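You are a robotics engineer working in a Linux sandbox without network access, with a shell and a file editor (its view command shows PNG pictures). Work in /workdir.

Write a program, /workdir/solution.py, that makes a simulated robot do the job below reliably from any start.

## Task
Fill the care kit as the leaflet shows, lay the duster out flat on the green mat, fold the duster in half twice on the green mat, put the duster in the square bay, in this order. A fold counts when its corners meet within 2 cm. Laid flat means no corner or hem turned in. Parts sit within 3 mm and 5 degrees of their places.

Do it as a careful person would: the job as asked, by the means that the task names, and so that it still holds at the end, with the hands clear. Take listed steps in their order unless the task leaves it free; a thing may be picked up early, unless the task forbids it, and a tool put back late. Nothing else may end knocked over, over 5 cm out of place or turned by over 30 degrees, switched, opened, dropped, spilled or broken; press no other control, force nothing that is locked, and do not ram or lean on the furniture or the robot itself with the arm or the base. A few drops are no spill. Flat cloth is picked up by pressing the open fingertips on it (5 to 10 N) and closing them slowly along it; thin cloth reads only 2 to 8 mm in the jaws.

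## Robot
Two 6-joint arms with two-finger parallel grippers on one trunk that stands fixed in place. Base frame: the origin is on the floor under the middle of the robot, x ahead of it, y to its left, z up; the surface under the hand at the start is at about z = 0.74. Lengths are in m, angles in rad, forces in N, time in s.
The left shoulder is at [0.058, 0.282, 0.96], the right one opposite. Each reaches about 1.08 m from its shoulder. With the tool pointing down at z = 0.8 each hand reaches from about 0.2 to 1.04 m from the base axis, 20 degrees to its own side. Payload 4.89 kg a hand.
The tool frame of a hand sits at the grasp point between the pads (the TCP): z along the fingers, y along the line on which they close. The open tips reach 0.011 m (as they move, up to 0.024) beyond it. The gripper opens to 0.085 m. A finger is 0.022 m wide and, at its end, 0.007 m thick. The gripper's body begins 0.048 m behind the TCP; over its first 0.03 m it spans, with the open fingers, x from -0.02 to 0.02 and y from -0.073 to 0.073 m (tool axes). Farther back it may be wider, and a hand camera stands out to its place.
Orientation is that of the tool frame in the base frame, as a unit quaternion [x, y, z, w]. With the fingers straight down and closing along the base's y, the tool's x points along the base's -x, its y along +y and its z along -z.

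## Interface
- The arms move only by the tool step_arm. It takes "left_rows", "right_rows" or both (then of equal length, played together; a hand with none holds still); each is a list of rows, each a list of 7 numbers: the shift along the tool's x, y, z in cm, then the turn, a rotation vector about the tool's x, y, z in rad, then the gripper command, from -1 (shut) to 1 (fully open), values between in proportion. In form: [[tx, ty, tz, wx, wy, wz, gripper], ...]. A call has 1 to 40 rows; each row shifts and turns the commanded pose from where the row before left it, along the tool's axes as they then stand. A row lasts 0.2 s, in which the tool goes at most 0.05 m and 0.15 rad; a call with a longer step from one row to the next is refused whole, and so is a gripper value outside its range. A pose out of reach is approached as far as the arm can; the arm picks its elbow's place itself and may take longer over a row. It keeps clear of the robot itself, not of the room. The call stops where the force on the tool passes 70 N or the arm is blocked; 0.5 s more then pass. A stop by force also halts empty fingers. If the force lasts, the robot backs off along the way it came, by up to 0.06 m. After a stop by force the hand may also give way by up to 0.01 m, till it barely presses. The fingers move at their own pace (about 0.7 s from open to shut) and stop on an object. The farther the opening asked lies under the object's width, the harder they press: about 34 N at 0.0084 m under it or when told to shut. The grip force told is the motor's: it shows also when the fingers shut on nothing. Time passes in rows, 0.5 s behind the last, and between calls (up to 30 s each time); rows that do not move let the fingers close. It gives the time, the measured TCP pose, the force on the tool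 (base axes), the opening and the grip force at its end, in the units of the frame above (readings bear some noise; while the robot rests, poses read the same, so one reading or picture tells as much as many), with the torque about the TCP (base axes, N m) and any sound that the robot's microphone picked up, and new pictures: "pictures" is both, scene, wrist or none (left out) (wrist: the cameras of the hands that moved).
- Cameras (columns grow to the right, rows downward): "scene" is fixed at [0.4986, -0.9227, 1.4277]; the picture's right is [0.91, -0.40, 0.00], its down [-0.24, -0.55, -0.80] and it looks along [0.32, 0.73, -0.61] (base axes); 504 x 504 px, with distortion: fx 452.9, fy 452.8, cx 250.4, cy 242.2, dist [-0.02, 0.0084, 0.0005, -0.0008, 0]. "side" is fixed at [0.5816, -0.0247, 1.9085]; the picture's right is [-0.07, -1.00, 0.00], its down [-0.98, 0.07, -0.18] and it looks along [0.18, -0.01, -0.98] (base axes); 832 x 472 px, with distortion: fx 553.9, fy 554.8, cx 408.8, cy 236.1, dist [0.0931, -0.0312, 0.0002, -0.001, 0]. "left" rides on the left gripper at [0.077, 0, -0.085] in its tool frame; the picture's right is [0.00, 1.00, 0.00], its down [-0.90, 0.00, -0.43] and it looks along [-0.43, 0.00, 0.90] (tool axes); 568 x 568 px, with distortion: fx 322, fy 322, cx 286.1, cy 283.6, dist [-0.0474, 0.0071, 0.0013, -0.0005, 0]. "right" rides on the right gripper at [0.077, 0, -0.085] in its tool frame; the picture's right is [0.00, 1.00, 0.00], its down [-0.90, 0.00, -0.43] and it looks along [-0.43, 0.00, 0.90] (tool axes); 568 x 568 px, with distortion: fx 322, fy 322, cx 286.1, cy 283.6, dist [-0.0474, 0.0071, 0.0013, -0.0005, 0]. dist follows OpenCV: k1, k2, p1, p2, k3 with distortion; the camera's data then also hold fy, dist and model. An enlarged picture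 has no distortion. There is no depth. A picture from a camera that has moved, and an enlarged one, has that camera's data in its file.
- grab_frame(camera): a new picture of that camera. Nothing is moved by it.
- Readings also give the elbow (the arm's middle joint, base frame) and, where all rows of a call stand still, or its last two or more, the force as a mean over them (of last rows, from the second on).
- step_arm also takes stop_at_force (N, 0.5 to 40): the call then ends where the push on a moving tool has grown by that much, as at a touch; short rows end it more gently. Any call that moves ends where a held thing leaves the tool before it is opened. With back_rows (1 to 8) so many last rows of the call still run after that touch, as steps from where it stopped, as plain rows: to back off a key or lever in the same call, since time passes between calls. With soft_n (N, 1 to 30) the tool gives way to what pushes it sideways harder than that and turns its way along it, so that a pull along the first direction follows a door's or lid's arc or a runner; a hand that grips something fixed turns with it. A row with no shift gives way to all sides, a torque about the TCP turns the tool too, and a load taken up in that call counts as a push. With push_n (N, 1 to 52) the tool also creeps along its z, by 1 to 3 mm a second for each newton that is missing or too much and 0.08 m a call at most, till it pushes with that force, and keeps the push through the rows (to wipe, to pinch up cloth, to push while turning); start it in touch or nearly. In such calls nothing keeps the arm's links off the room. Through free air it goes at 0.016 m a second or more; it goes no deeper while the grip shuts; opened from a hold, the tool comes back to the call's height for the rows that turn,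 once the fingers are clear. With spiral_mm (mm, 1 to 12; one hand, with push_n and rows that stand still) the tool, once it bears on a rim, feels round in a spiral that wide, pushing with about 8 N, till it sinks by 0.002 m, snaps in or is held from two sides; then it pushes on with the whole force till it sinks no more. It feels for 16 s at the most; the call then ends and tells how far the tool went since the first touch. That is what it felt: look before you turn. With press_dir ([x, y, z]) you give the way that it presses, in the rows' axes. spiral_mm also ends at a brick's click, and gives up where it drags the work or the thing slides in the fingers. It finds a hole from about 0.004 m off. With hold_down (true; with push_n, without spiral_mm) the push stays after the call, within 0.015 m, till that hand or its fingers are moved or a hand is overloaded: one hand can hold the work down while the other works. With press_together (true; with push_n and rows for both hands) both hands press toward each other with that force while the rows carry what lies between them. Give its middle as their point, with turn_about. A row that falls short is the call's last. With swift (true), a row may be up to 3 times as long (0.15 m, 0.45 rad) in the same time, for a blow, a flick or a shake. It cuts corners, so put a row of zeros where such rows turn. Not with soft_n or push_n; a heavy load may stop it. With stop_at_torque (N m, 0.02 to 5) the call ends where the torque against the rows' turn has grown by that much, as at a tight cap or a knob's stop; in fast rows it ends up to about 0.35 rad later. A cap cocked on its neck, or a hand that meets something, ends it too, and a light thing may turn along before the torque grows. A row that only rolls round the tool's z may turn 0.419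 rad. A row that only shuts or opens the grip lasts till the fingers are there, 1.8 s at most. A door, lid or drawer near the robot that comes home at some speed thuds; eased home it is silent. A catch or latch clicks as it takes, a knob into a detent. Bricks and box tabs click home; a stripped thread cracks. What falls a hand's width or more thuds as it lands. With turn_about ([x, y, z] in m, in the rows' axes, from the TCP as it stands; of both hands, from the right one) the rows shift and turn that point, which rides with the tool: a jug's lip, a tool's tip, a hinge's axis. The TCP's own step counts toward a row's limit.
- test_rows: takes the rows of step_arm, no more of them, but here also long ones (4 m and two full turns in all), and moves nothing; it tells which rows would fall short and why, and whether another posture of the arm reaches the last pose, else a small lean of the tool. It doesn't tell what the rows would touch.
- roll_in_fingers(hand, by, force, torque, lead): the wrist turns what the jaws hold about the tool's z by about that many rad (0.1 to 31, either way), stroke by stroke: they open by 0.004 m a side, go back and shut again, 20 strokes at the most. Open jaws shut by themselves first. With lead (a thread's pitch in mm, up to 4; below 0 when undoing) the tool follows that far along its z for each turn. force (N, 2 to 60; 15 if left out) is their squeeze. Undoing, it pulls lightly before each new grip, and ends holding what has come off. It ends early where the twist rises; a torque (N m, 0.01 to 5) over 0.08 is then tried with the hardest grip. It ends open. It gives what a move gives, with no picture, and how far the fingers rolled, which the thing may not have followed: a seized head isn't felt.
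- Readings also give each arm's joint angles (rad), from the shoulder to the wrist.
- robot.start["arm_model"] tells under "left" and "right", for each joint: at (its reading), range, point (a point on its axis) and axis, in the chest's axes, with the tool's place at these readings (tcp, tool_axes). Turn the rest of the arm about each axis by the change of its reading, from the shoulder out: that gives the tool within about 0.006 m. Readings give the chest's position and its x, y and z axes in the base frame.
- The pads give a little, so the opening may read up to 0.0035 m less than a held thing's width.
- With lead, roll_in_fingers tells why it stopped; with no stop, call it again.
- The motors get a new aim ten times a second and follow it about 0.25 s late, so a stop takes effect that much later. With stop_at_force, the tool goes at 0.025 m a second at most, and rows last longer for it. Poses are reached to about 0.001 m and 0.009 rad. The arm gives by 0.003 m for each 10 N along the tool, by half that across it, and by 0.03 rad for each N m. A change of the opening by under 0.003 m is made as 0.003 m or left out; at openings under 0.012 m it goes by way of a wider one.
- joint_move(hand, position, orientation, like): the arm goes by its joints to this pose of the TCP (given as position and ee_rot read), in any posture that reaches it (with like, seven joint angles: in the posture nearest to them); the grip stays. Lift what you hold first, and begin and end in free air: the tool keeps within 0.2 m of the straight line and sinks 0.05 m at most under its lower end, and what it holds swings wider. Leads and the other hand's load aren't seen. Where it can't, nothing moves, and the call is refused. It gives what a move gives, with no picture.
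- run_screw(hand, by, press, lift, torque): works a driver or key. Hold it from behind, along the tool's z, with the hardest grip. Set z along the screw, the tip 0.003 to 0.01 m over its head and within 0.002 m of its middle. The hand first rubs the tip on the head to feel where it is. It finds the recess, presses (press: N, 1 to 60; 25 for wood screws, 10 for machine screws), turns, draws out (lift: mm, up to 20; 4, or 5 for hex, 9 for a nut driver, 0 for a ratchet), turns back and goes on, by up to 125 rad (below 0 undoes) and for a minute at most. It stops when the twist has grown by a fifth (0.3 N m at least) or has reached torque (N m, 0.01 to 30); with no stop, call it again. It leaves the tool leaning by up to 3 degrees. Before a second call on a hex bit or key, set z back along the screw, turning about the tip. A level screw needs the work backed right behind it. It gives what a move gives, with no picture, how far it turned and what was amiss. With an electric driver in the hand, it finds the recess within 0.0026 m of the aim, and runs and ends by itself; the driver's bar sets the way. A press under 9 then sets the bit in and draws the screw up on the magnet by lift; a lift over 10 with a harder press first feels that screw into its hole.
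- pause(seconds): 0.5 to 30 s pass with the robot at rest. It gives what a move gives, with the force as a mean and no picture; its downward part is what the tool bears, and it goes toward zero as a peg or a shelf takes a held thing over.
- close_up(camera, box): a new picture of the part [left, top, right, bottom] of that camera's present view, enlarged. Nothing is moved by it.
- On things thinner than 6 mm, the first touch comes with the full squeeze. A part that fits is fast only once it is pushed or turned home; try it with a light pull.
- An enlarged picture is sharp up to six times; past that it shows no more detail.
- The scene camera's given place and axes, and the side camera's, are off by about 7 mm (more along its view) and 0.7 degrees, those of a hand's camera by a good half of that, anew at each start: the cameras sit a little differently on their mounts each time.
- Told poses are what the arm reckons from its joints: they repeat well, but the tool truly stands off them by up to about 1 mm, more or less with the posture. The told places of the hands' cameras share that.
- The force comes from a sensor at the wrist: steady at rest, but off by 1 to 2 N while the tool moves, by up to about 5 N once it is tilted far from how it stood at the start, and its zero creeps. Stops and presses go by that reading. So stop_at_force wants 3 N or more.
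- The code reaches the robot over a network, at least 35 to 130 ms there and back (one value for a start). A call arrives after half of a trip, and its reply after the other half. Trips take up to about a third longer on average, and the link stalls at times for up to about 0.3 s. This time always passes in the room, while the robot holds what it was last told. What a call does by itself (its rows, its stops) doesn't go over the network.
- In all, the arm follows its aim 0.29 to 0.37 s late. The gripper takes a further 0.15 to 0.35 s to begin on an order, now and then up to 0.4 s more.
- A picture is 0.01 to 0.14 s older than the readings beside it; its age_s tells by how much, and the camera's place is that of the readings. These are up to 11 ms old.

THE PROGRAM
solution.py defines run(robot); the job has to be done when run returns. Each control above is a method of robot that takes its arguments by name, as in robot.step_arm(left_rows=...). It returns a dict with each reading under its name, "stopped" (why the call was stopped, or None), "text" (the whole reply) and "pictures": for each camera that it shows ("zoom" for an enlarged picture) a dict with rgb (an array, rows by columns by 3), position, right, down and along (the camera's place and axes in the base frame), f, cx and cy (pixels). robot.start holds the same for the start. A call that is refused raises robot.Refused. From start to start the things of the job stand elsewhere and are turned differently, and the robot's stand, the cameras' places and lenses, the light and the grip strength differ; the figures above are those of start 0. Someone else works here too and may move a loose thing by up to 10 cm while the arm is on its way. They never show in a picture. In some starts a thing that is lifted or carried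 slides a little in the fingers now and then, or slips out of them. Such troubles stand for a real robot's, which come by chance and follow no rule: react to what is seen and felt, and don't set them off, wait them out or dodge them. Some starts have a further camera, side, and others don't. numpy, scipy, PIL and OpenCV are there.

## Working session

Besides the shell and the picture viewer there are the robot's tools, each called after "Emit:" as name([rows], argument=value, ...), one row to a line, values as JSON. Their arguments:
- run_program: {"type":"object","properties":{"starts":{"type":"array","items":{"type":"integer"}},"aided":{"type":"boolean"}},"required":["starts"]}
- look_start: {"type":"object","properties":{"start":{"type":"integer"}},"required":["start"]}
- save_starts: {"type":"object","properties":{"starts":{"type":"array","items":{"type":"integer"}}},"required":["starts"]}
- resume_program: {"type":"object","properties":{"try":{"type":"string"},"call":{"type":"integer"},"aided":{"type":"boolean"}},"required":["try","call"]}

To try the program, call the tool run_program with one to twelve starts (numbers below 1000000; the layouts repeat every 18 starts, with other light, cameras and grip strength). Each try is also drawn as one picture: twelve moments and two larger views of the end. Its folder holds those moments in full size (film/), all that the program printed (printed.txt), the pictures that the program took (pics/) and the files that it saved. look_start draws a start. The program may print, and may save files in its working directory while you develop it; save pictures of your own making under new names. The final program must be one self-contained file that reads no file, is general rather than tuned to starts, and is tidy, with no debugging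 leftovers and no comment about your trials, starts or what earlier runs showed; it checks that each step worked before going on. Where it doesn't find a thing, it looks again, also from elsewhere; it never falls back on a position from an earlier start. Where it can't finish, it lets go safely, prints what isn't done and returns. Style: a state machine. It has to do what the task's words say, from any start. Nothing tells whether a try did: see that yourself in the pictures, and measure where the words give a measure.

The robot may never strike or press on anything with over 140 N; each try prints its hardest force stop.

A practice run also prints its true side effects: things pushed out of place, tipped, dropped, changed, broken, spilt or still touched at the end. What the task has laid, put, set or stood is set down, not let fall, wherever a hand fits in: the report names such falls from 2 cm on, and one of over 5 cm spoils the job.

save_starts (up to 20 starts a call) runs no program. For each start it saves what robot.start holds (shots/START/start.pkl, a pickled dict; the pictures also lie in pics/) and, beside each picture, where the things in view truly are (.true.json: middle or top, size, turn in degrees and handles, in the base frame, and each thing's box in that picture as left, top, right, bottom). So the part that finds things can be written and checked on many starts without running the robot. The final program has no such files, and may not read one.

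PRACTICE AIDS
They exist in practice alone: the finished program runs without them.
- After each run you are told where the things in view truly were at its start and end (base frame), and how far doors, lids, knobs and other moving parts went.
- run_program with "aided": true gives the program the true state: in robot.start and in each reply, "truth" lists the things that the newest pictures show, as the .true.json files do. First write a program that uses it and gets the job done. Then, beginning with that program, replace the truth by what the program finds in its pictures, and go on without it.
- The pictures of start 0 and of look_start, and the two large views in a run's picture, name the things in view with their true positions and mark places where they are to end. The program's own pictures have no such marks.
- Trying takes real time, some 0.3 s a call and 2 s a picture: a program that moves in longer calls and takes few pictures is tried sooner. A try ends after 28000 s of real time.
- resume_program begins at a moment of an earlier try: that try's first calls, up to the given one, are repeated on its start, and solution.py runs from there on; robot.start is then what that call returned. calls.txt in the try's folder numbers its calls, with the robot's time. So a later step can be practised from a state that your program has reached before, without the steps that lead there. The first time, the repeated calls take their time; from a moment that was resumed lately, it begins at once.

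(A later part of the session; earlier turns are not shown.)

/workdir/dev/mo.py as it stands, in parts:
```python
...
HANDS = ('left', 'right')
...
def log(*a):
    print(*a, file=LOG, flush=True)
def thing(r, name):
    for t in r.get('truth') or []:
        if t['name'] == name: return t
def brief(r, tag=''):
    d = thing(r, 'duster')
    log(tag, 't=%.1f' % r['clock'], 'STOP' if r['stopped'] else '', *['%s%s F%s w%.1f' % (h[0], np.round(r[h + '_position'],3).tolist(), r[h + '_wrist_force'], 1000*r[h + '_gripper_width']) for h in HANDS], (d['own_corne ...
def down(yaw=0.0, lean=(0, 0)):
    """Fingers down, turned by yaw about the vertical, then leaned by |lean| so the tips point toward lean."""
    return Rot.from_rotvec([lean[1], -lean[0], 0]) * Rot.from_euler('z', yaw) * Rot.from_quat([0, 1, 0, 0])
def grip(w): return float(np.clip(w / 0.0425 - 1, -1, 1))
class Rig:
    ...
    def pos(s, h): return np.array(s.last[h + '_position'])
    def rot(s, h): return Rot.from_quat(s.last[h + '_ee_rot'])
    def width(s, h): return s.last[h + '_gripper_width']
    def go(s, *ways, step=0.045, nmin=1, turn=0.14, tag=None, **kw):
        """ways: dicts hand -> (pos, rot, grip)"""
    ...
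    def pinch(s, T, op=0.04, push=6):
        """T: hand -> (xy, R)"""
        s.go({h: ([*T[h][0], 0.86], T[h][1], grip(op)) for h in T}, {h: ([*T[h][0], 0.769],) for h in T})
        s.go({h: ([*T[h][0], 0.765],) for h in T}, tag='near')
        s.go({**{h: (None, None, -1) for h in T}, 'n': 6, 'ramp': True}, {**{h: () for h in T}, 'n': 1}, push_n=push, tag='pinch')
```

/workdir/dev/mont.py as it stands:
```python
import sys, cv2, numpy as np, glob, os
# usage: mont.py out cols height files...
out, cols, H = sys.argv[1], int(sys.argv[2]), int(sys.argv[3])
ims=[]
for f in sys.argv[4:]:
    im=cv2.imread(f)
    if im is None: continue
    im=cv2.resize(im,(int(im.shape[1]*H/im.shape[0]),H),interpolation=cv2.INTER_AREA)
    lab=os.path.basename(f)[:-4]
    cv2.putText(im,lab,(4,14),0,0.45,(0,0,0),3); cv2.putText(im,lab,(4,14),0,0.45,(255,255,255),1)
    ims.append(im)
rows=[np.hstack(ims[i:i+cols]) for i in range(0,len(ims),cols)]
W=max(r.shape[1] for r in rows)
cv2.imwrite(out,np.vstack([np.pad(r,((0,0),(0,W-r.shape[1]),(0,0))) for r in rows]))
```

View /workdir/dev/m.png

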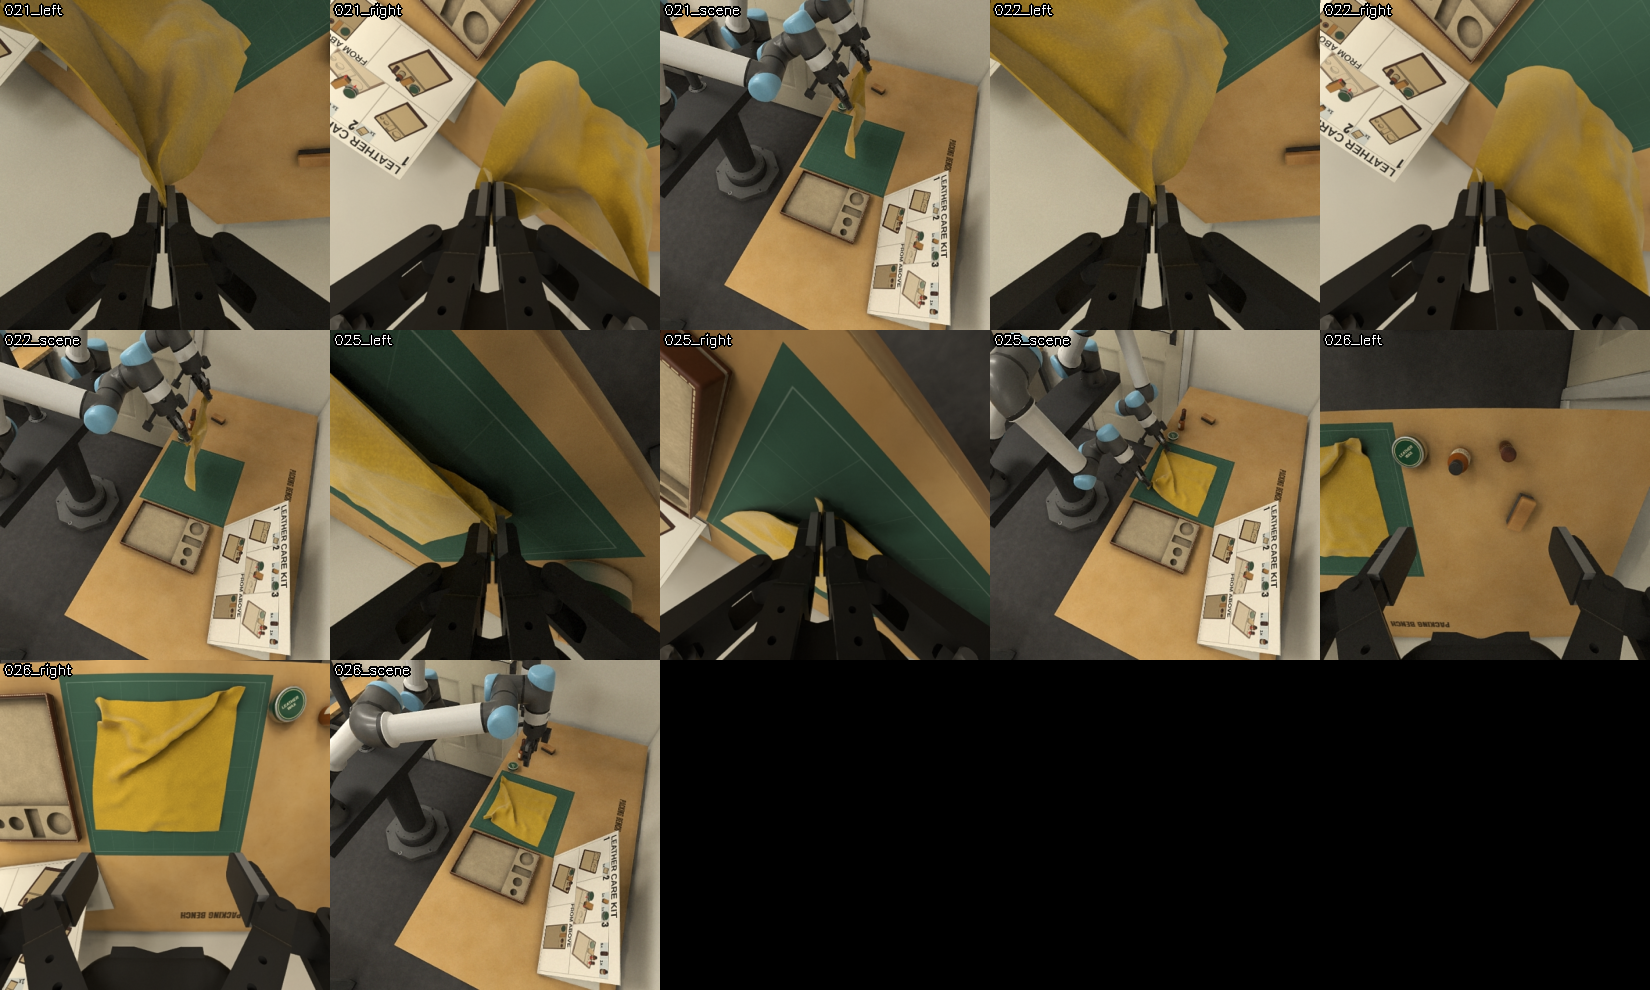

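```bash
cd /workdir && cat >> dev/mo.py <<'EOF'

def project(pic, P):
    P = np.asarray(P, float) - np.asarray(pic['position'])
    z = P @ np.asarray(pic['along']); x = P @ np.asarray(pic['right']) / z; y = P @ np.asarray(pic['down']) / z
    k1, k2, p1, p2, k3 = pic.get('dist', np.zeros(5)); r2 = x * x + y * y; k = 1 + r2 * (k1 + r2 * (k2 + r2 * k3))
    return np.stack([pic['f'] * (x * k + 2 * p1 * x * y + p2 * (r2 + 2 * x * x)) + pic['cx'], pic.get('fy', pic['f']) * (y * k + p1 * (r2 + 2 * y * y) + 2 * p2 * x * y) + pic['cy']], -1)
def topview(pic, cx, cy, half=0.22, res=0.001, z=0.74):
    a = np.arange(half, -half, -res); X, Y = np.meshgrid(cx + a, cy + a, indexing='ij')
    uv = project(pic, np.stack([X, Y, np.full_like(X, z)], -1)).astype(np.float32)
    return cv2.remap(pic['rgb'], uv[..., 0], uv[..., 1], cv2.INTER_LINEAR)
NV=[0]
def look(g, c, tag):
    g.go({'right':([0.80,c,1.02],down(0,(0.1,0)),1),'left':([0.65,c+0.36,1.0],down(),1)})
    r=g.r.grab_frame(camera='right'); r2=dict(g.last); r2['truth']=r.get('truth'); brief(r2,tag)
    cv2.imwrite('v%02d_%s.png'%(NV[0],tag), topview(r['pictures']['right'],0.79,c)[:,:,::-1]); NV[0]+=1
    d=thing(r,'duster')
    return np.array(d['own_corners']) if d else None
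def unit(v): v=np.array(v,float); return v/np.linalg.norm(v)
def yaw_for(closing, near=0.0):
    a=np.arctan2(closing[1],closing[0])-np.pi/2
    return near+(a-near+np.pi/2)%np.pi-np.pi/2
EOF
cat > solution.py <<'EOF'
import sys; sys.path.insert(0,'/workdir/dev')
from mo import *
def run(robot):
    g = Rig(robot); c=-0.01
    k=np.array(thing(robot.start,'duster')['own_corners'])
    L=(0.25,0)
    ins=0.016
    pl=k[1,:2]+ins*unit([-1,-1]); pr=k[2,:2]+ins*unit([-1,1])
    g.go({'right':([*pr,0.9],down(-0.785,(0,0))),'left':([*pl,0.9],down(0.785,(0,0)))})
    g.pinch({'left':(pl,down(0.785)),'right':(pr,down(-0.785))},op=0.03)
    g.go({'right':(),'left':(),'n':2},pictures='wrist',tag='held')
    yl,yr=c+0.13,c-0.13
    g.go({'right':([0.8,yr,0.92],),'left':([0.8,yl,0.92],)},{'right':([0.66,yr,1.06],),'left':([0.66,yl,1.06],)},tag='lift',step=0.03)
    g.go({'right':([0.66,yr-0.03,1.06],),'left':([0.66,yl+0.03,1.06],)},step=0.004,stop_at_force=3,tag='stretch',pictures='both')
    yl,yr=g.pos('left')[1]-0.002,g.pos('right')[1]+0.002
    g.go({'right':([0.63,yr,1.03],),'left':([0.63,yl,1.03],)},{'right':([0.89,yr,0.785],),'left':([0.89,yl,0.785],)},{'right':([0.915,yr,0.768],),'left':([0.915,yl,0.768],)},step=0.02,tag='lay',pictures='wrist')
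    g.go({'right':(None,None,grip(0.035)),'left':(None,None,grip(0.035)),'n':4},{'right':([0.915,yr,0.83],),'left':([0.915,yl,0.83],)},step=0.02)
    look(g,c,'second')
EOF
```

```text
(no output)
```

Emit:
resume_program(try="006_start1", call=20, aided=true)

```text
start 1: the program ran to its end; ended at 85 s after 11 calls; force stops 0; side effects: none; picture: runs/007_start1/film.png
truly, at the start (base frame, m): wax tin middle [0.648, 0.208, 0.753], turned 125.0 degrees; horsehair brush middle [0.775, 0.412, 0.756], turned -111.0 degrees; balm bottle middle [0.661, 0.297, 0.779], turned -122.0 degrees; edge slicker middle [0.644, 0.377, 0.771], turned 76.0 degrees; duster middle [0.904, 0.266, 0.764], its own corners [[0.924, 0.386, 0.745], [0.893, 0.266, 0.741], [0.989, 0.158, 0.741], [0.868, 0.337, 0.78]], 20% lying open; green mat top [0.79, -0.01, 0.74], turned -90.0 degrees; square bay top [0.738, -0.32, 0.745], turned -90.0 degrees; care kit tray middle [0.78, -0.32, 0.751], turned -90.0 degrees; door lever middle [0.389, 0.772, 1.021], turned to -0.0 degrees (shut 0.0, open 40.0)
truly, at the end (base frame, m): wax tin middle [0.648, 0.208, 0.753], turned 125.0 degrees; horsehair brush middle [0.775, 0.412, 0.756], turned -111.0 degrees; balm bottle middle [0.661, 0.297, 0.779], turned -122.0 degrees; edge slicker middle [0.644, 0.377, 0.771], turned 76.0 degrees; duster middle [0.733, -0.128, 0.752], its own corners [[0.689, 0.028, 0.745], [0.667, -0.213, 0.746], [0.931, -0.169, 0.748], [0.643, -0.214, 0.741]], 42% lying open; green mat top [0.79, -0.01, 0.74], turned -90.0 degrees; square bay top [0.738, -0.32, 0.745], turned -90.0 degrees; care kit tray middle [0.78, -0.32, 0.751], turned -90.0 degrees
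truly, parts that move: door lever turns from 0 (shut) to 40 (open) degrees: -0 at the start, -0 to -0 on the way, -0 at the end
```

```bash
cd /workdir; d=$(ls -d runs/* | tail -1); cat $d/log.txt; python3 dev/mont.py dev/m.png 4 380 $(ls $d/pics/*.png | tail -8 | head -7) $d/v*.png
```

```text
near t=62.5  l[0.896, 0.105, 0.765] F[0.5, -0.4, -0.3] w29.6 r[0.894, -0.167, 0.765] F[-0.3, 0.5, 1.2] w29.6 ([[0.624, 0.126, 0.761], [0.907, 0.116, 0.741], [0.905, -0.178, 0.741], [0.642, -0.139, 0.741]], 0.87, 0.767) real 104
pinch t=66.5  l[0.897, 0.105, 0.765] F[0.0, -1.6, 5.6] w0.0 r[0.894, -0.166, 0.765] F[0.9, 1.1, 5.4] w2.0 ([[0.631, 0.134, 0.756], [0.913, 0.113, 0.741], [0.904, -0.176, 0.749], [0.629, -0.14, 0.741]], 0.86, 0.764) real 116
held t=67.7  l[0.897, 0.105, 0.765] F[-0.1, -1.5, 5.6] w0.0 r[0.894, -0.166, 0.765] F[1.0, 1.3, 5.4] w2.0 ([[0.631, 0.134, 0.756], [0.913, 0.113, 0.741], [0.904, -0.176, 0.749], [0.629, -0.14, 0.741]], 0.86, 0.764) real 122
lift t=71.2  l[0.659, 0.119, 1.056] F[0.5, 0.7, -0.2] w0.0 r[0.661, -0.139, 1.056] F[0.1, -0.4, 0.2] w2.0 ([[0.68, 0.04, 0.746], [0.622, -0.197, 0.785], [0.671, -0.149, 1.04], [0.623, -0.196, 0.783]], 0.22, 1.04) real 135
stretch t=73.4  l[0.659, 0.15, 1.06] F[0.2, -0.6, -0.5] w0.0 r[0.66, -0.17, 1.06] F[0.4, 0.2, 0.3] w2.0 ([[0.665, 0.021, 0.746], [0.636, -0.222, 0.785], [0.67, -0.18, 1.043], [0.636, -0.221, 0.783]], 0.22, 1.043) real 148
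lay t=78.8  l[0.915, 0.149, 0.767] F[0.7, -0.1, 0.0] w0.0 r[0.916, -0.168, 0.769] F[-0.1, 0.6, 1.6] w2.0 ([[0.689, 0.028, 0.745], [0.667, -0.212, 0.746], [0.926, -0.178, 0.752], [0.643, -0.214, 0.741]], 0.42, 0.794) real 166
second t=85.0  l[0.648, 0.348, 1.0] F[0.4, 0.4, -0.4] w85.2 r[0.8, -0.009, 1.018] F[-0.2, 0.5, -0.3] w84.8 ([[0.689, 0.028, 0.745], [0.667, -0.213, 0.746], [0.931, -0.169, 0.748], [0.643, -0.214, 0.741]], 0.42, 0.794) real 180
```

View /workdir/dev/m.png

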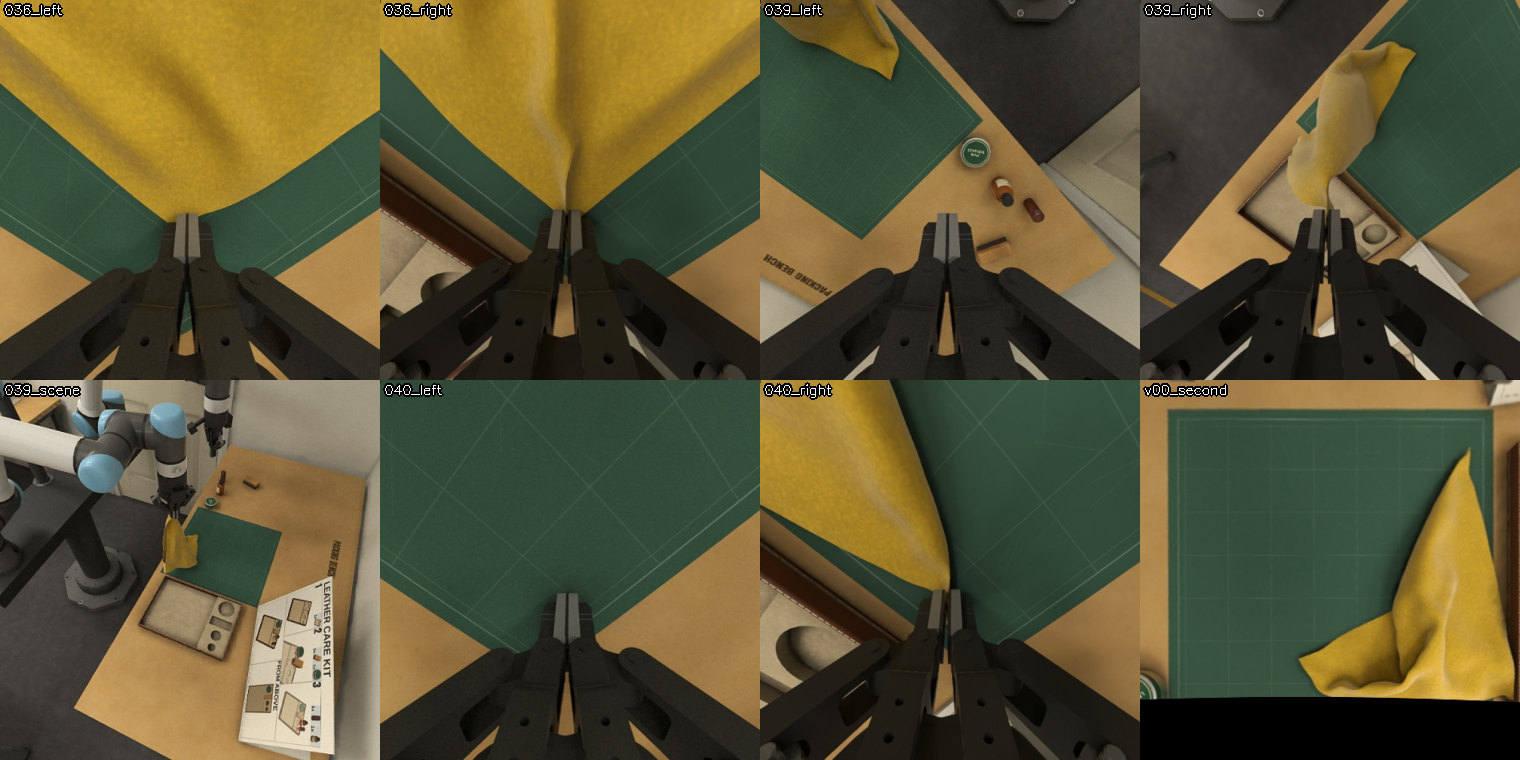

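```bash
cd /workdir && sed -i "s/g.go({'right':(\[0.80,c,1.02\],down(0,(0.1,0)),1)/g.go({'right':([0.765,c-0.02,1.07],down(0),1)/" dev/mo.py && sed -i 's/ins=0.016/ins=0.023/' solution.py && sed -i "s/,tag='stretch',pictures='both')/,tag='stretch')/" solution.py
```

```text
(no output)
```

Emit:
resume_program(try="006_start1", call=20, aided=true)

```text
start 1: the program ran to its end; ended at 83 s after 11 calls; force stops 0; side effects: none; picture: runs/008_start1/film.png
truly, at the start (base frame, m): wax tin middle [0.648, 0.208, 0.753], turned 125.0 degrees; horsehair brush middle [0.775, 0.412, 0.756], turned -111.0 degrees; balm bottle middle [0.661, 0.297, 0.779], turned -122.0 degrees; edge slicker middle [0.644, 0.377, 0.771], turned 76.0 degrees; duster middle [0.904, 0.266, 0.764], its own corners [[0.924, 0.386, 0.745], [0.893, 0.266, 0.741], [0.989, 0.158, 0.741], [0.868, 0.337, 0.78]], 20% lying open; green mat top [0.79, -0.01, 0.74], turned -90.0 degrees; square bay top [0.738, -0.32, 0.745], turned -90.0 degrees; care kit tray middle [0.78, -0.32, 0.751], turned -90.0 degrees; door lever middle [0.389, 0.772, 1.021], turned to -0.0 degrees (shut 0.0, open 40.0)
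truly, at the end (base frame, m): wax tin middle [0.648, 0.208, 0.753], turned 125.0 degrees; horsehair brush middle [0.775, 0.412, 0.756], turned -111.0 degrees; balm bottle middle [0.661, 0.297, 0.779], turned -122.0 degrees; edge slicker middle [0.644, 0.377, 0.771], turned 76.0 degrees; duster middle [0.736, -0.14, 0.752], its own corners [[0.662, 0.003, 0.741], [0.662, -0.19, 0.751], [0.935, -0.174, 0.748], [0.646, -0.214, 0.741]], 36% lying open; green mat top [0.79, -0.01, 0.74], turned -90.0 degrees; square bay top [0.738, -0.32, 0.745], turned -90.0 degrees; care kit tray middle [0.78, -0.32, 0.751], turned -90.0 degrees
truly, parts that move: door lever turns from 0 (shut) to 40 (open) degrees: -0 at the start, -0 to -0 on the way, -0 at the end
```

```bash
cd /workdir; d=$(ls -d runs/* | tail -1); cat $d/log.txt; python3 dev/mont.py dev/m.png 5 330 $(ls $d/pics/*.png | tail -5 | head -4) $d/v*.png; tail -1 $d/calls.txt
```

```text
near t=62.1  l[0.891, 0.1, 0.765] F[0.0, 0.2, -0.5] w29.6 r[0.888, -0.162, 0.765] F[0.1, 0.3, 0.7] w29.6 ([[0.624, 0.126, 0.761], [0.907, 0.117, 0.741], [0.906, -0.178, 0.741], [0.642, -0.139, 0.741]], 0.87, 0.767) real 33
pinch t=64.8  l[0.891, 0.099, 0.765] F[0.0, -1.2, 6.3] w0.0 r[0.888, -0.161, 0.765] F[-1.3, 2.3, 5.7] w2.0 ([[0.633, 0.135, 0.754], [0.912, 0.112, 0.741], [0.905, -0.177, 0.751], [0.629, -0.14, 0.741]], 0.86, 0.764) real 47
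held t=65.9  l[0.891, 0.099, 0.765] F[-0.2, -1.5, 6.4] w0.0 r[0.888, -0.161, 0.765] F[-1.0, 1.8, 5.7] w2.0 ([[0.633, 0.135, 0.754], [0.912, 0.112, 0.741], [0.905, -0.177, 0.751], [0.629, -0.14, 0.741]], 0.86, 0.764) real 53
lift t=69.4  l[0.661, 0.119, 1.056] F[0.4, 0.6, -0.9] w0.0 r[0.662, -0.138, 1.057] F[-0.1, -0.2, -0.7] w2.0 ([[0.681, 0.032, 0.744], [0.617, -0.186, 0.794], [0.678, -0.154, 1.043], [0.626, -0.204, 0.794]], 0.22, 1.043) real 75
stretch t=71.8  l[0.66, 0.15, 1.061] F[0.3, -0.5, -0.1] w0.0 r[0.659, -0.17, 1.061] F[-0.1, 0.5, 0.4] w2.0 ([[0.67, 0.006, 0.745], [0.629, -0.216, 0.796], [0.675, -0.186, 1.046], [0.634, -0.231, 0.796]], 0.21, 1.046) real 87
lay t=77.1  l[0.915, 0.149, 0.768] F[0.5, -0.2, 0.4] w0.0 r[0.913, -0.168, 0.768] F[-1.2, 0.1, 2.3] w2.0 ([[0.662, 0.003, 0.741], [0.662, -0.19, 0.751], [0.929, -0.184, 0.753], [0.646, -0.214, 0.741]], 0.35, 0.787) real 109
second t=83.3  l[0.65, 0.35, 1.001] F[0.7, -0.3, -0.1] w85.2 r[0.766, -0.03, 1.07] F[-0.6, 0.1, 0.5] w85.2 ([[0.662, 0.003, 0.741], [0.662, -0.19, 0.751], [0.935, -0.174, 0.748], [0.646, -0.214, 0.741]], 0.36, 0.786) real 122
31 83.4 s grab_frame
```

View /workdir/dev/m.png

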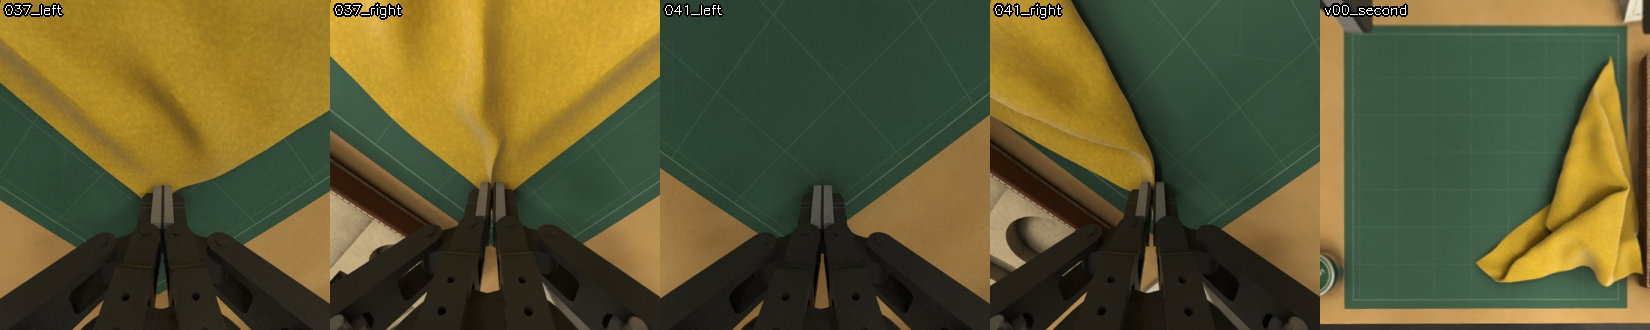

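```bash
cd /workdir && cat > solution.py <<'EOF'
import sys; sys.path.insert(0,'/workdir/dev')
from mo import *
def st(g,tag):
    s=tag+' t=%.1f'%g.last['clock']
    for h in HANDS:
        R=g.rot(h); M=R.as_matrix()
        s+=' | %s z%.4f roll %.3f pitch %.3f F%s Tq%s w%.1f'%(h[0],g.pos(h)[2],M[2,1],M[2,0],np.round(R.inv().apply(g.last[h+'_wrist_force']),1),np.round(R.inv().apply(g.last[h+'_ft_torque']),2),g.width(h)*1000)
    log(s)
def run(robot):
    g = Rig(robot); c=-0.01
    for ins,op,push,roll,n in [(0.023,0.03,6,0,6),(0.023,0.03,10,0,6),(0.023,0.03,6,0.02,6),(0.023,0.03,6,-0.02,6),(0.03,0.045,8,0,12)]:
        k=np.array(thing(g.last,'duster')['own_corners']); log(ins,op,push,roll,k[1:3].tolist())
        pl=k[1,:2]+ins*unit([-1,-1]); pr=k[2,:2]+ins*unit([-1,1])
        T={'left':(pl,down(0.785)*Rot.from_euler('x',roll)),'right':(pr,down(-0.785)*Rot.from_euler('x',roll))}
        g.go({h: ([*T[h][0], 0.79], T[h][1], grip(op)) for h in T}, {h: ([*T[h][0], 0.769],) for h in T})
        g.go({h: ([*T[h][0], 0.766],T[h][1]) for h in T}); st(g,'near')
        g.go({**{h: () for h in T}, 'n': 2}, push_n=push); st(g,'push')
        g.go({**{h: (None, None, -1) for h in T}, 'n': n, 'ramp': True}, {**{h: () for h in T}, 'n': 2}, push_n=push); st(g,'pinch')
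        g.go({**{h: (None, None, grip(op)) for h in T}, 'n': 4},{h: ([*T[h][0], 0.79],) for h in T})
    look(g,c,'end')
EOF
```

```text
(no output)
```

Emit:
resume_program(try="006_start1", call=20, aided=true)

```text
start 1: the program ran to its end; ended at 134 s after 27 calls; force stops 0; side effects: none; picture: runs/009_start1/film.png
truly, at the start (base frame, m): wax tin middle [0.648, 0.208, 0.753], turned 125.0 degrees; horsehair brush middle [0.775, 0.412, 0.756], turned -111.0 degrees; balm bottle middle [0.661, 0.297, 0.779], turned -122.0 degrees; edge slicker middle [0.644, 0.377, 0.771], turned 76.0 degrees; duster middle [0.904, 0.266, 0.764], its own corners [[0.924, 0.386, 0.745], [0.893, 0.266, 0.741], [0.989, 0.158, 0.741], [0.868, 0.337, 0.78]], 20% lying open; green mat top [0.79, -0.01, 0.74], turned -90.0 degrees; square bay top [0.738, -0.32, 0.745], turned -90.0 degrees; care kit tray middle [0.78, -0.32, 0.751], turned -90.0 degrees; door lever middle [0.389, 0.772, 1.021], turned to -0.0 degrees (shut 0.0, open 40.0)
truly, at the end (base frame, m): wax tin middle [0.648, 0.208, 0.753], turned 125.0 degrees; horsehair brush middle [0.775, 0.412, 0.756], turned -111.0 degrees; balm bottle middle [0.661, 0.297, 0.779], turned -122.0 degrees; edge slicker middle [0.644, 0.377, 0.771], turned 76.0 degrees; duster middle [0.792, -0.017, 0.743], its own corners [[0.671, 0.152, 0.744], [0.95, 0.098, 0.748], [0.916, -0.18, 0.757], [0.639, -0.138, 0.741]], 91% lying open; green mat top [0.79, -0.01, 0.74], turned -90.0 degrees; square bay top [0.738, -0.32, 0.745], turned -90.0 degrees; care kit tray middle [0.78, -0.32, 0.751], turned -90.0 degrees
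truly, parts that move: door lever turns from 0 (shut) to 40 (open) degrees: -0 at the start, -0 to -0 on the way, -0 at the end
```

```bash
cd /workdir; d=$(ls -d runs/* | tail -1); cat $d/log.txt
```

```text
0.023 0.03 6 0 [[0.907, 0.117, 0.741], [0.905, -0.178, 0.741]]
near t=60.7 | l z0.7657 roll -0.001 pitch -0.002 F[-0.4  0.   0.1] Tq[ 0.02  0.06 -0.  ] w30.0 | r z0.7666 roll -0.003 pitch -0.003 F[ 0.4 -0.3  0.1] Tq[-0.06 -0.06 -0.01] w29.6
push t=61.8 | l z0.7647 roll -0.003 pitch -0.001 F[ 0.5  1.  -6.6] Tq[-0.06  0.06  0.01] w30.0 | r z0.7648 roll -0.002 pitch -0.005 F[ 1.  -1.  -5.7] Tq[ 0.01 -0.04  0.01] w30.0
pinch t=65.1 | l z0.7650 roll -0.003 pitch -0.003 F[ 0.5 -1.1 -5.9] Tq[ 0.02  0.05 -0.  ] w0.0 | r z0.7653 roll 0.003 pitch -0.001 F[ 2.8  0.7 -6. ] Tq[ 0.06 -0.01 -0.01] w2.0
0.023 0.03 10 0 [[0.914, 0.111, 0.741], [0.906, -0.177, 0.747]]
near t=70.0 | l z0.7665 roll -0.005 pitch 0.004 F[-0.1  0.3  0.6] Tq[0.05 0.01 0.  ] w30.0 | r z0.7662 roll 0.004 pitch 0.006 F[ 0.4 -0.5 -0.5] Tq[-0.06 -0.06 -0.01] w30.0
push t=71.1 | l z0.7647 roll -0.004 pitch -0.000 F[  1.1   1.  -11.2] Tq[-0.19  0.01 -0.03] w30.4 | r z0.7645 roll 0.003 pitch 0.003 F[  1.6  -1.4 -10.7] Tq[ 0.11 -0.06  0.  ] w30.4
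pinch t=80.2 | l z0.7652 roll -0.013 pitch -0.001 F[ 1.1 -0.3 -9.8] Tq[ 0.01  0.13 -0.01] w2.0 | r z0.7656 roll 0.007 pitch -0.001 F[-0.1  1.  -9.8] Tq[ 0.03  0.07 -0.01] w2.0
0.023 0.03 6 0.02 [[0.924, 0.108, 0.741], [0.907, -0.177, 0.751]]
near t=85.3 | l z0.7661 roll -0.024 pitch 0.004 F[ 0.2 -0.2 -0.4] Tq[-0.03 -0.04  0.  ] w29.6 | r z0.7655 roll -0.021 pitch -0.002 F[-0.1 -0.2 -1.1] Tq[-0.05  0.03 -0.02] w30.0
push t=86.3 | l z0.7652 roll -0.023 pitch 0.003 F[ 0.9  0.3 -7.1] Tq[-0.23 -0.03 -0.01] w30.0 | r z0.7650 roll -0.018 pitch -0.003 F[ 0.2 -0.4 -5.3] Tq[-0.04  0.06 -0.02] w30.4
pinch t=94.6 | l z0.7653 roll -0.032 pitch 0.000 F[ 1.3 -0.5 -5.8] Tq[-0.14 -0.04 -0.01] w0.0 | r z0.7655 roll -0.018 pitch -0.003 F[ 0.3  1.4 -5.3] Tq[-0.06 -0.07 -0.01] w3.2
0.023 0.03 6 -0.02 [[0.932, 0.106, 0.741], [0.91, -0.179, 0.751]]
near t=100.3 | l z0.7656 roll 0.022 pitch -0.005 F[-0.5 -0.2  0.2] Tq[-0.03  0.07  0.  ] w30.0 | r z0.7663 roll 0.020 pitch -0.000 F[1.1 0.1 0.2] Tq[ 0.02 -0.18 -0.  ] w30.0
push t=101.5 | l z0.7648 roll 0.017 pitch -0.005 F[ 0.3  0.2 -6.4] Tq[0.09 0.11 0.02] w30.0 | r z0.7650 roll 0.017 pitch 0.001 F[ 1.2  0.  -7.3] Tq[ 0.14 -0.01 -0.  ] w30.0
pinch t=110.8 | l z0.7652 roll 0.015 pitch -0.006 F[ 1.4 -1.1 -6.1] Tq[-0.03  0.03  0.01] w1.6 | r z0.7655 roll 0.026 pitch -0.004 F[-0.   1.3 -6.1] Tq[-0.01  0.01  0.  ] w3.2
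0.03 0.045 8 0 [[0.941, 0.1, 0.741], [0.912, -0.181, 0.751]]
near t=116.3 | l z0.7655 roll 0.001 pitch 0.002 F[-0.  -0.3  0.4] Tq[-0.04 -0.01  0.01] w45.2 | r z0.7667 roll -0.004 pitch 0.000 F[ 0.6  0.1 -0.1] Tq[ 0.01 -0.09  0.  ] w45.2
push t=117.5 | l z0.7628 roll 0.000 pitch -0.000 F[-0.3 -0.6 -7.9] Tq[-0.16  0.03 -0.01] w45.6 | r z0.7629 roll 0.000 pitch 0.000 F[ 0.8 -1.1 -6. ] Tq[-0.01  0.   -0.01] w45.2
pinch t=126.2 | l z0.7653 roll -0.004 pitch -0.005 F[ 3.8 -2.5 -7.6] Tq[ 0.08  0.18 -0.01] w3.6 | r z0.7653 roll 0.014 pitch 0.004 F[ 2.9  5.7 -8.2] Tq[-0.13  0.07  0.03] w2.9
end t=133.4  l[0.648, 0.348, 1.0] F[0.7, -0.5, -0.6] w85.2 r[0.766, -0.03, 1.068] F[0.0, -0.4, 0.1] w85.2 ([[0.671, 0.152, 0.744], [0.95, 0.098, 0.748], [0.916, -0.18, 0.757], [0.639, -0.138, 0.741]], 0.91, 0.758) real 247
```

```bash
cd /workdir && cat > solution.py <<'EOF'
import sys; sys.path.insert(0,'/workdir/dev')
from mo import *
D={}
def keep(name,r,h):
    D[name]=dict(pic=r['pictures'][h] if h in r['pictures'] else r['pictures']['zoom'],pos=g.pos(h),rot=g.rot(h).as_quat(),truth=r.get('truth'))
def st(g,h):
    R=g.rot(h); M=R.as_matrix()
    return [g.pos(h)[2],M[2,1],M[2,0],*R.inv().apply(g.last[h+'_wrist_force']),*R.inv().apply(g.last[h+'_ft_torque'])]
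def run(robot):
    global g
    g = Rig(robot); c=thing(robot.start,'green mat')['top'][1]
    D['start']=robot.start
    def see(name,h,p,R,**o):
        g.go({h:(p,R),**o},{h:(),'n':1}); keep(name,robot.grab_frame(camera=h),h)
    see('r0','right',[0.75,c-0.06,1.04],down(0),left=([0.68,c+0.36,1.04],down(0)))
    keep('survey0',robot.grab_frame(camera='left'),'left')
    see('r1','right',[0.74,c-0.10,1.0],down(np.pi/2))
    see('r2','right',[0.70,c-0.14,0.88],down(-0.7))
    see('tray0','right',[0.90,c-0.31,0.86],down(0))
    see('tray1','right',[0.885,c-0.25,0.84],down(np.pi/2))
    see('tray2','right',[0.80,c-0.31,0.95],down(0))
    for yaw in (0,np.pi/2,-np.pi/4):
        h='right'
        g.go({h:([0.72,c-0.1,0.80],down(yaw))},{h:([0.72,c-0.1,0.756],)}); a=st(g,h)
        for roll in (0,0.01,-0.01):
            g.go({h:([0.72,c-0.1,0.753],down(yaw)*Rot.from_euler('x',roll))})
            g.go({h:(),'n':3},push_n=15); b=st(g,h); log(h,'yaw %.1f'%yaw,np.round(b[:3],4),np.round(np.subtract(b,a)[3:],2))
    g.go({'right':([0.72,c-0.1,0.9],)},{'right':([0.62,c-0.42,1.02],down(0))})
    see('l0','left',[0.75,c+0.06,1.04],down(0))
    see('l1','left',[0.74,c+0.10,1.0],down(-np.pi/2))
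    see('l2','left',[0.70,c+0.14,0.90],down(0.7))
    for yaw in (0,-np.pi/2,np.pi/4):
        h='left'
        g.go({h:([0.72,c-0.03,0.88],down(yaw))},{h:([0.72,c-0.03,0.756],)}); a=st(g,h)
        for roll in (0,0.01,-0.01):
            g.go({h:([0.72,c-0.03,0.753],down(yaw)*Rot.from_euler('x',roll))})
            g.go({h:(),'n':3},push_n=15); b=st(g,h); log(h,'yaw %.1f'%yaw,np.round(b[:3],4),np.round(np.subtract(b,a)[3:],2))
    g.go({'left':([0.72,c-0.03,0.9],)})
    see('survey1','left',[0.72,c+0.3,0.98],down(-np.pi/2))
    see('heap','left',[0.84,c+0.27,0.98],down(0))
    for n in ('wax tin','horsehair brush','balm bottle','edge slicker'):
        t=thing(robot.start,n) or thing(D['survey0'],n)
        if t: see(n,'left',[t['centre'][0]+0.03,t['centre'][1],0.87],down(0))
    pickle.dump(D,open('data.pkl','wb'))
EOF
```

```text
(no output)
```

Emit:
run_program(starts=[0,3,4,7,8,11,12,17], aided=true)

```text
start 0: the program ran to its end; ended at 108 s after 75 calls; force stops 0; side effects: none; picture: runs/010_start0/film.png
truly, at the start (base frame, m): wax tin middle [0.717, 0.124, 0.753], turned -7.0 degrees; horsehair brush middle [0.655, 0.313, 0.756], turned 100.0 degrees; balm bottle middle [0.783, 0.352, 0.779], turned 119.0 degrees; edge slicker middle [0.623, 0.407, 0.771], turned -7.0 degrees; duster middle [0.932, 0.204, 0.762], its own corners [[0.94, 0.323, 0.745], [0.909, 0.206, 0.741], [1.024, 0.117, 0.741], [0.875, 0.274, 0.76]], 20% lying open; green mat top [0.79, -0.11, 0.74], turned -90.0 degrees; square bay top [0.738, -0.42, 0.745], turned -90.0 degrees; care kit tray middle [0.78, -0.42, 0.751], turned -90.0 degrees
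truly, at the end (base frame, m): wax tin middle [0.717, 0.124, 0.753], turned -7.0 degrees; horsehair brush middle [0.655, 0.313, 0.756], turned 100.0 degrees; balm bottle middle [0.783, 0.352, 0.779], turned 119.0 degrees; edge slicker middle [0.623, 0.407, 0.771], turned -7.0 degrees; duster middle [0.932, 0.204, 0.762], its own corners [[0.94, 0.323, 0.745], [0.909, 0.206, 0.741], [1.024, 0.117, 0.741], [0.875, 0.274, 0.76]], 20% lying open; green mat top [0.79, -0.11, 0.74], turned -90.0 degrees; square bay top [0.738, -0.42, 0.745], turned -90.0 degrees; care kit tray middle [0.78, -0.42, 0.751], turned -90.0 degrees; door lever middle [0.389, 0.672, 1.021], turned to -0.0 degrees (shut 0.0, open 40.0)
truly, parts that move: door lever turns from 0 (shut) to 40 (open) degrees: -0 at the start, -0 to -0 on the way, -0 at the end

start 3: the program ran to its end; ended at 108 s after 75 calls; force stops 0; side effects: none; picture: runs/010_start3/film.png
truly, at the start (base frame, m): wax tin middle [0.725, 0.244, 0.753], turned -62.0 degrees; horsehair brush middle [0.645, 0.254, 0.756], turned 6.0 degrees; balm bottle middle [0.671, 0.442, 0.779], turned -17.0 degrees; edge slicker middle [0.757, 0.354, 0.771], turned 117.0 degrees; duster middle [0.907, 0.333, 0.762], its own corners [[0.869, 0.446, 0.741], [0.887, 0.329, 0.741], [0.985, 0.302, 0.742], [0.839, 0.326, 0.741]], 18% lying open; green mat top [0.79, 0.04, 0.74], turned -90.0 degrees; square bay top [0.738, -0.27, 0.745], turned -90.0 degrees; care kit tray middle [0.78, -0.27, 0.751], turned -90.0 degrees
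truly, at the end (base frame, m): wax tin middle [0.725, 0.244, 0.753], turned -62.0 degrees; horsehair brush middle [0.645, 0.254, 0.756], turned 6.0 degrees; balm bottle middle [0.671, 0.442, 0.779], turned -17.0 degrees; edge slicker middle [0.757, 0.354, 0.771], turned 117.0 degrees; duster middle [0.907, 0.333, 0.762], its own corners [[0.869, 0.446, 0.741], [0.887, 0.329, 0.741], [0.985, 0.302, 0.742], [0.839, 0.326, 0.741]], 18% lying open; green mat top [0.79, 0.04, 0.74], turned -90.0 degrees; square bay top [0.738, -0.27, 0.745], turned -90.0 degrees; care kit tray middle [0.78, -0.27, 0.751], turned -90.0 degrees

start 4: the program ran to its end; ended at 110 s after 75 calls; force stops 0; side effects: none; picture: runs/010_start4/film.png
truly, at the start (base frame, m): wax tin middle [0.737, 0.375, 0.753], turned -107.0 degrees; horsehair brush middle [0.655, 0.277, 0.756], turned 103.0 degrees; balm bottle middle [0.735, 0.095, 0.779], turned -133.0 degrees; edge slicker middle [0.689, 0.195, 0.771], turned -44.0 degrees; duster middle [0.901, 0.139, 0.76], its own corners [[0.847, 0.231, 0.741], [0.878, 0.127, 0.741], [1.02, 0.078, 0.746], [0.834, 0.138, 0.741]], 20% lying open; green mat top [0.79, -0.11, 0.74], turned -90.0 degrees; square bay top [0.738, -0.42, 0.745], turned -90.0 degrees; care kit tray middle [0.78, -0.42, 0.751], turned -90.0 degrees; door lever middle [0.389, 0.672, 1.021], turned to -0.0 degrees (shut 0.0, open 40.0)
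truly, at the end (base frame, m): wax tin middle [0.737, 0.375, 0.753], turned -107.0 degrees; horsehair brush middle [0.655, 0.277, 0.756], turned 103.0 degrees; balm bottle middle [0.735, 0.095, 0.779], turned -133.0 degrees; edge slicker middle [0.689, 0.195, 0.771], turned -44.0 degrees; duster middle [0.901, 0.139, 0.76], its own corners [[0.847, 0.231, 0.741], [0.878, 0.127, 0.741], [1.02, 0.078, 0.746], [0.834, 0.138, 0.741]], 20% lying open; green mat top [0.79, -0.11, 0.74], turned -90.0 degrees; square bay top [0.738, -0.42, 0.745], turned -90.0 degrees; care kit tray middle [0.78, -0.42, 0.751], turned -90.0 degrees
truly, parts that move: door lever turns from 0 (shut) to 40 (open) degrees: -0 at the start, -0 to -0 on the way, -0 at the end

start 7: the program ran to its end; ended at 111 s after 75 calls; force stops 0; side effects: none; picture: runs/010_start7/film.png
truly, at the start (base frame, m): wax tin middle [0.757, 0.08, 0.753], turned 15.0 degrees; horsehair brush middle [0.734, 0.421, 0.756], turned 161.0 degrees; balm bottle middle [0.712, 0.317, 0.779], turned 154.0 degrees; edge slicker middle [0.654, 0.25, 0.771], turned -138.0 degrees; duster middle [0.909, 0.246, 0.764], its own corners [[0.899, 0.364, 0.743], [0.932, 0.26, 0.741], [1.003, 0.158, 0.741], [0.856, 0.279, 0.758]], 19% lying open; green mat top [0.79, -0.01, 0.74], turned -90.0 degrees; square bay top [0.738, -0.32, 0.745], turned -90.0 degrees; care kit tray middle [0.78, -0.32, 0.751], turned -90.0 degrees
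truly, at the end (base frame, m): wax tin middle [0.757, 0.08, 0.753], turned 15.0 degrees; horsehair brush middle [0.734, 0.421, 0.756], turned 161.0 degrees; balm bottle middle [0.712, 0.317, 0.779], turned 154.0 degrees; edge slicker middle [0.654, 0.25, 0.771], turned -138.0 degrees; duster middle [0.909, 0.246, 0.764], its own corners [[0.899, 0.364, 0.743], [0.932, 0.26, 0.741], [1.003, 0.158, 0.741], [0.856, 0.279, 0.758]], 19% lying open; green mat top [0.79, -0.01, 0.74], turned -90.0 degrees; square bay top [0.738, -0.32, 0.745], turned -90.0 degrees; care kit tray middle [0.78, -0.32, 0.751], turned -90.0 degrees

start 8: the program ran to its end; ended at 114 s after 75 calls; force stops 0; side effects: none; picture: runs/010_start8/film.png
truly, at the start (base frame, m): wax tin middle [0.599, 0.109, 0.753], turned -32.0 degrees; horsehair brush middle [0.726, 0.311, 0.756], turned 166.0 degrees; balm bottle middle [0.708, 0.154, 0.779], turned -64.0 degrees; edge slicker middle [0.606, 0.276, 0.771], turned 16.0 degrees; duster middle [0.925, 0.159, 0.758], its own corners [[0.902, 0.267, 0.741], [0.908, 0.163, 0.741], [1.028, 0.046, 0.741], [0.827, 0.156, 0.741]], 31% lying open; green mat top [0.79, -0.11, 0.74], turned -90.0 degrees; square bay top [0.738, -0.42, 0.745], turned -90.0 degrees; care kit tray middle [0.78, -0.42, 0.751], turned -90.0 degrees; door lever middle [0.389, 0.672, 1.021], turned to -0.0 degrees (shut 0.0, open 40.0)
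truly, at the end (base frame, m): wax tin middle [0.599, 0.109, 0.753], turned -32.0 degrees; horsehair brush middle [0.726, 0.311, 0.756], turned 166.0 degrees; balm bottle middle [0.708, 0.154, 0.779], turned -64.0 degrees; edge slicker middle [0.606, 0.276, 0.771], turned 16.0 degrees; duster middle [0.925, 0.159, 0.758], its own corners [[0.902, 0.267, 0.741], [0.908, 0.163, 0.741], [1.028, 0.046, 0.741], [0.827, 0.156, 0.741]], 31% lying open; green mat top [0.79, -0.11, 0.74], turned -90.0 degrees; square bay top [0.738, -0.42, 0.745], turned -90.0 degrees; care kit tray middle [0.78, -0.42, 0.751], turned -90.0 degrees
truly, parts that move: door lever turns from 0 (shut) to 40 (open) degrees: -0 at the start, -0 to -0 on the way, -0 at the end

start 11: the program ran to its end; ended at 111 s after 75 calls; force stops 0; side effects: none; picture: runs/010_start11/film.png
truly, at the start (base frame, m): wax tin middle [0.68, 0.097, 0.753], turned -55.0 degrees; horsehair brush middle [0.765, 0.266, 0.756], turned 81.0 degrees; balm bottle middle [0.664, 0.328, 0.779], turned 53.0 degrees; edge slicker middle [0.706, 0.194, 0.771], turned -118.0 degrees; duster middle [0.932, 0.16, 0.759], its own corners [[0.89, 0.26, 0.741], [0.92, 0.167, 0.741], [1.008, 0.124, 0.745], [0.856, 0.118, 0.741]], 22% lying open; green mat top [0.79, -0.11, 0.74], turned -90.0 degrees; square bay top [0.738, -0.42, 0.745], turned -90.0 degrees
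truly, at the end (base frame, m): wax tin middle [0.68, 0.097, 0.753], turned -55.0 degrees; horsehair brush middle [0.765, 0.266, 0.756], turned 81.0 degrees; balm bottle middle [0.664, 0.328, 0.779], turned 53.0 degrees; edge slicker middle [0.706, 0.194, 0.771], turned -118.0 degrees; duster middle [0.932, 0.16, 0.759], its own corners [[0.89, 0.26, 0.741], [0.92, 0.167, 0.741], [1.008, 0.124, 0.745], [0.856, 0.118, 0.741]], 22% lying open; green mat top [0.79, -0.11, 0.74], turned -90.0 degrees; square bay top [0.738, -0.42, 0.745], turned -90.0 degrees; care kit tray middle [0.78, -0.42, 0.751], turned -90.0 degrees

start 12: the program ran to its end; ended at 106 s after 75 calls; force stops 0; side effects: none; picture: runs/010_start12/film.png
truly, at the start (base frame, m): wax tin middle [0.638, 0.283, 0.753], turned 171.0 degrees; horsehair brush middle [0.66, 0.391, 0.756], turned -31.0 degrees; balm bottle middle [0.79, 0.308, 0.779], turned -112.0 degrees; edge slicker middle [0.718, 0.26, 0.771], turned 170.0 degrees; duster middle [0.933, 0.228, 0.76], its own corners [[0.951, 0.367, 0.742], [0.92, 0.235, 0.741], [1.015, 0.11, 0.741], [0.846, 0.225, 0.742]], 28% lying open; green mat top [0.79, -0.06, 0.74], turned -90.0 degrees; square bay top [0.738, -0.37, 0.745], turned -90.0 degrees; care kit tray middle [0.78, -0.37, 0.751], turned -90.0 degrees; door lever middle [0.389, 0.722, 1.021], turned to -0.0 degrees (shut 0.0, open 40.0)
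truly, at the end (base frame, m): wax tin middle [0.638, 0.283, 0.753], turned 171.0 degrees; horsehair brush middle [0.66, 0.391, 0.756], turned -31.0 degrees; balm bottle middle [0.79, 0.308, 0.779], turned -112.0 degrees; edge slicker middle [0.718, 0.26, 0.771], turned 170.0 degrees; duster middle [0.933, 0.228, 0.76], its own corners [[0.951, 0.367, 0.742], [0.92, 0.235, 0.741], [1.015, 0.11, 0.741], [0.846, 0.225, 0.742]], 28% lying open; green mat top [0.79, -0.06, 0.74], turned -90.0 degrees; square bay top [0.738, -0.37, 0.745], turned -90.0 degrees; care kit tray middle [0.78, -0.37, 0.751], turned -90.0 degrees
truly, parts that move: door lever turns from 0 (shut) to 40 (open) degrees: -0 at the start, -0 to -0 on the way, -0 at the end

start 17: the program ran to its end; ended at 112 s after 75 calls; force stops 0; side effects: none; picture: runs/010_start17/film.png
truly, at the start (base frame, m): wax tin middle [0.643, 0.333, 0.753], turned -113.0 degrees; horsehair brush middle [0.741, 0.527, 0.756], turned -109.0 degrees; balm bottle middle [0.827, 0.547, 0.779], turned -77.0 degrees; edge slicker middle [0.606, 0.447, 0.771], turned 14.0 degrees; duster middle [0.877, 0.313, 0.76], its own corners [[0.825, 0.404, 0.741], [0.87, 0.322, 0.741], [0.99, 0.241, 0.741], [0.8, 0.305, 0.741]], 24% lying open; green mat top [0.79, 0.09, 0.74], turned -90.0 degrees; square bay top [0.738, -0.22, 0.745], turned -90.0 degrees; care kit tray middle [0.78, -0.22, 0.751], turned -90.0 degrees; door lever middle [0.389, 0.872, 1.021], turned to -0.0 degrees (shut 0.0, open 40.0)
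truly, at the end (base frame, m): wax tin middle [0.643, 0.333, 0.753], turned -113.0 degrees; horsehair brush middle [0.741, 0.527, 0.756], turned -109.0 degrees; balm bottle middle [0.827, 0.547, 0.779], turned -77.0 degrees; edge slicker middle [0.606, 0.447, 0.771], turned 14.0 degrees; duster middle [0.877, 0.313, 0.76], its own corners [[0.825, 0.404, 0.741], [0.87, 0.322, 0.741], [0.99, 0.241, 0.741], [0.8, 0.305, 0.741]], 24% lying open; green mat top [0.79, 0.09, 0.74], turned -90.0 degrees; square bay top [0.738, -0.22, 0.745], turned -90.0 degrees; care kit tray middle [0.78, -0.22, 0.751], turned -90.0 degrees
truly, parts that move: door lever turns from 0 (shut) to 40 (open) degrees: -0 at the start, -0 to -0 on the way, -0 at the end
```

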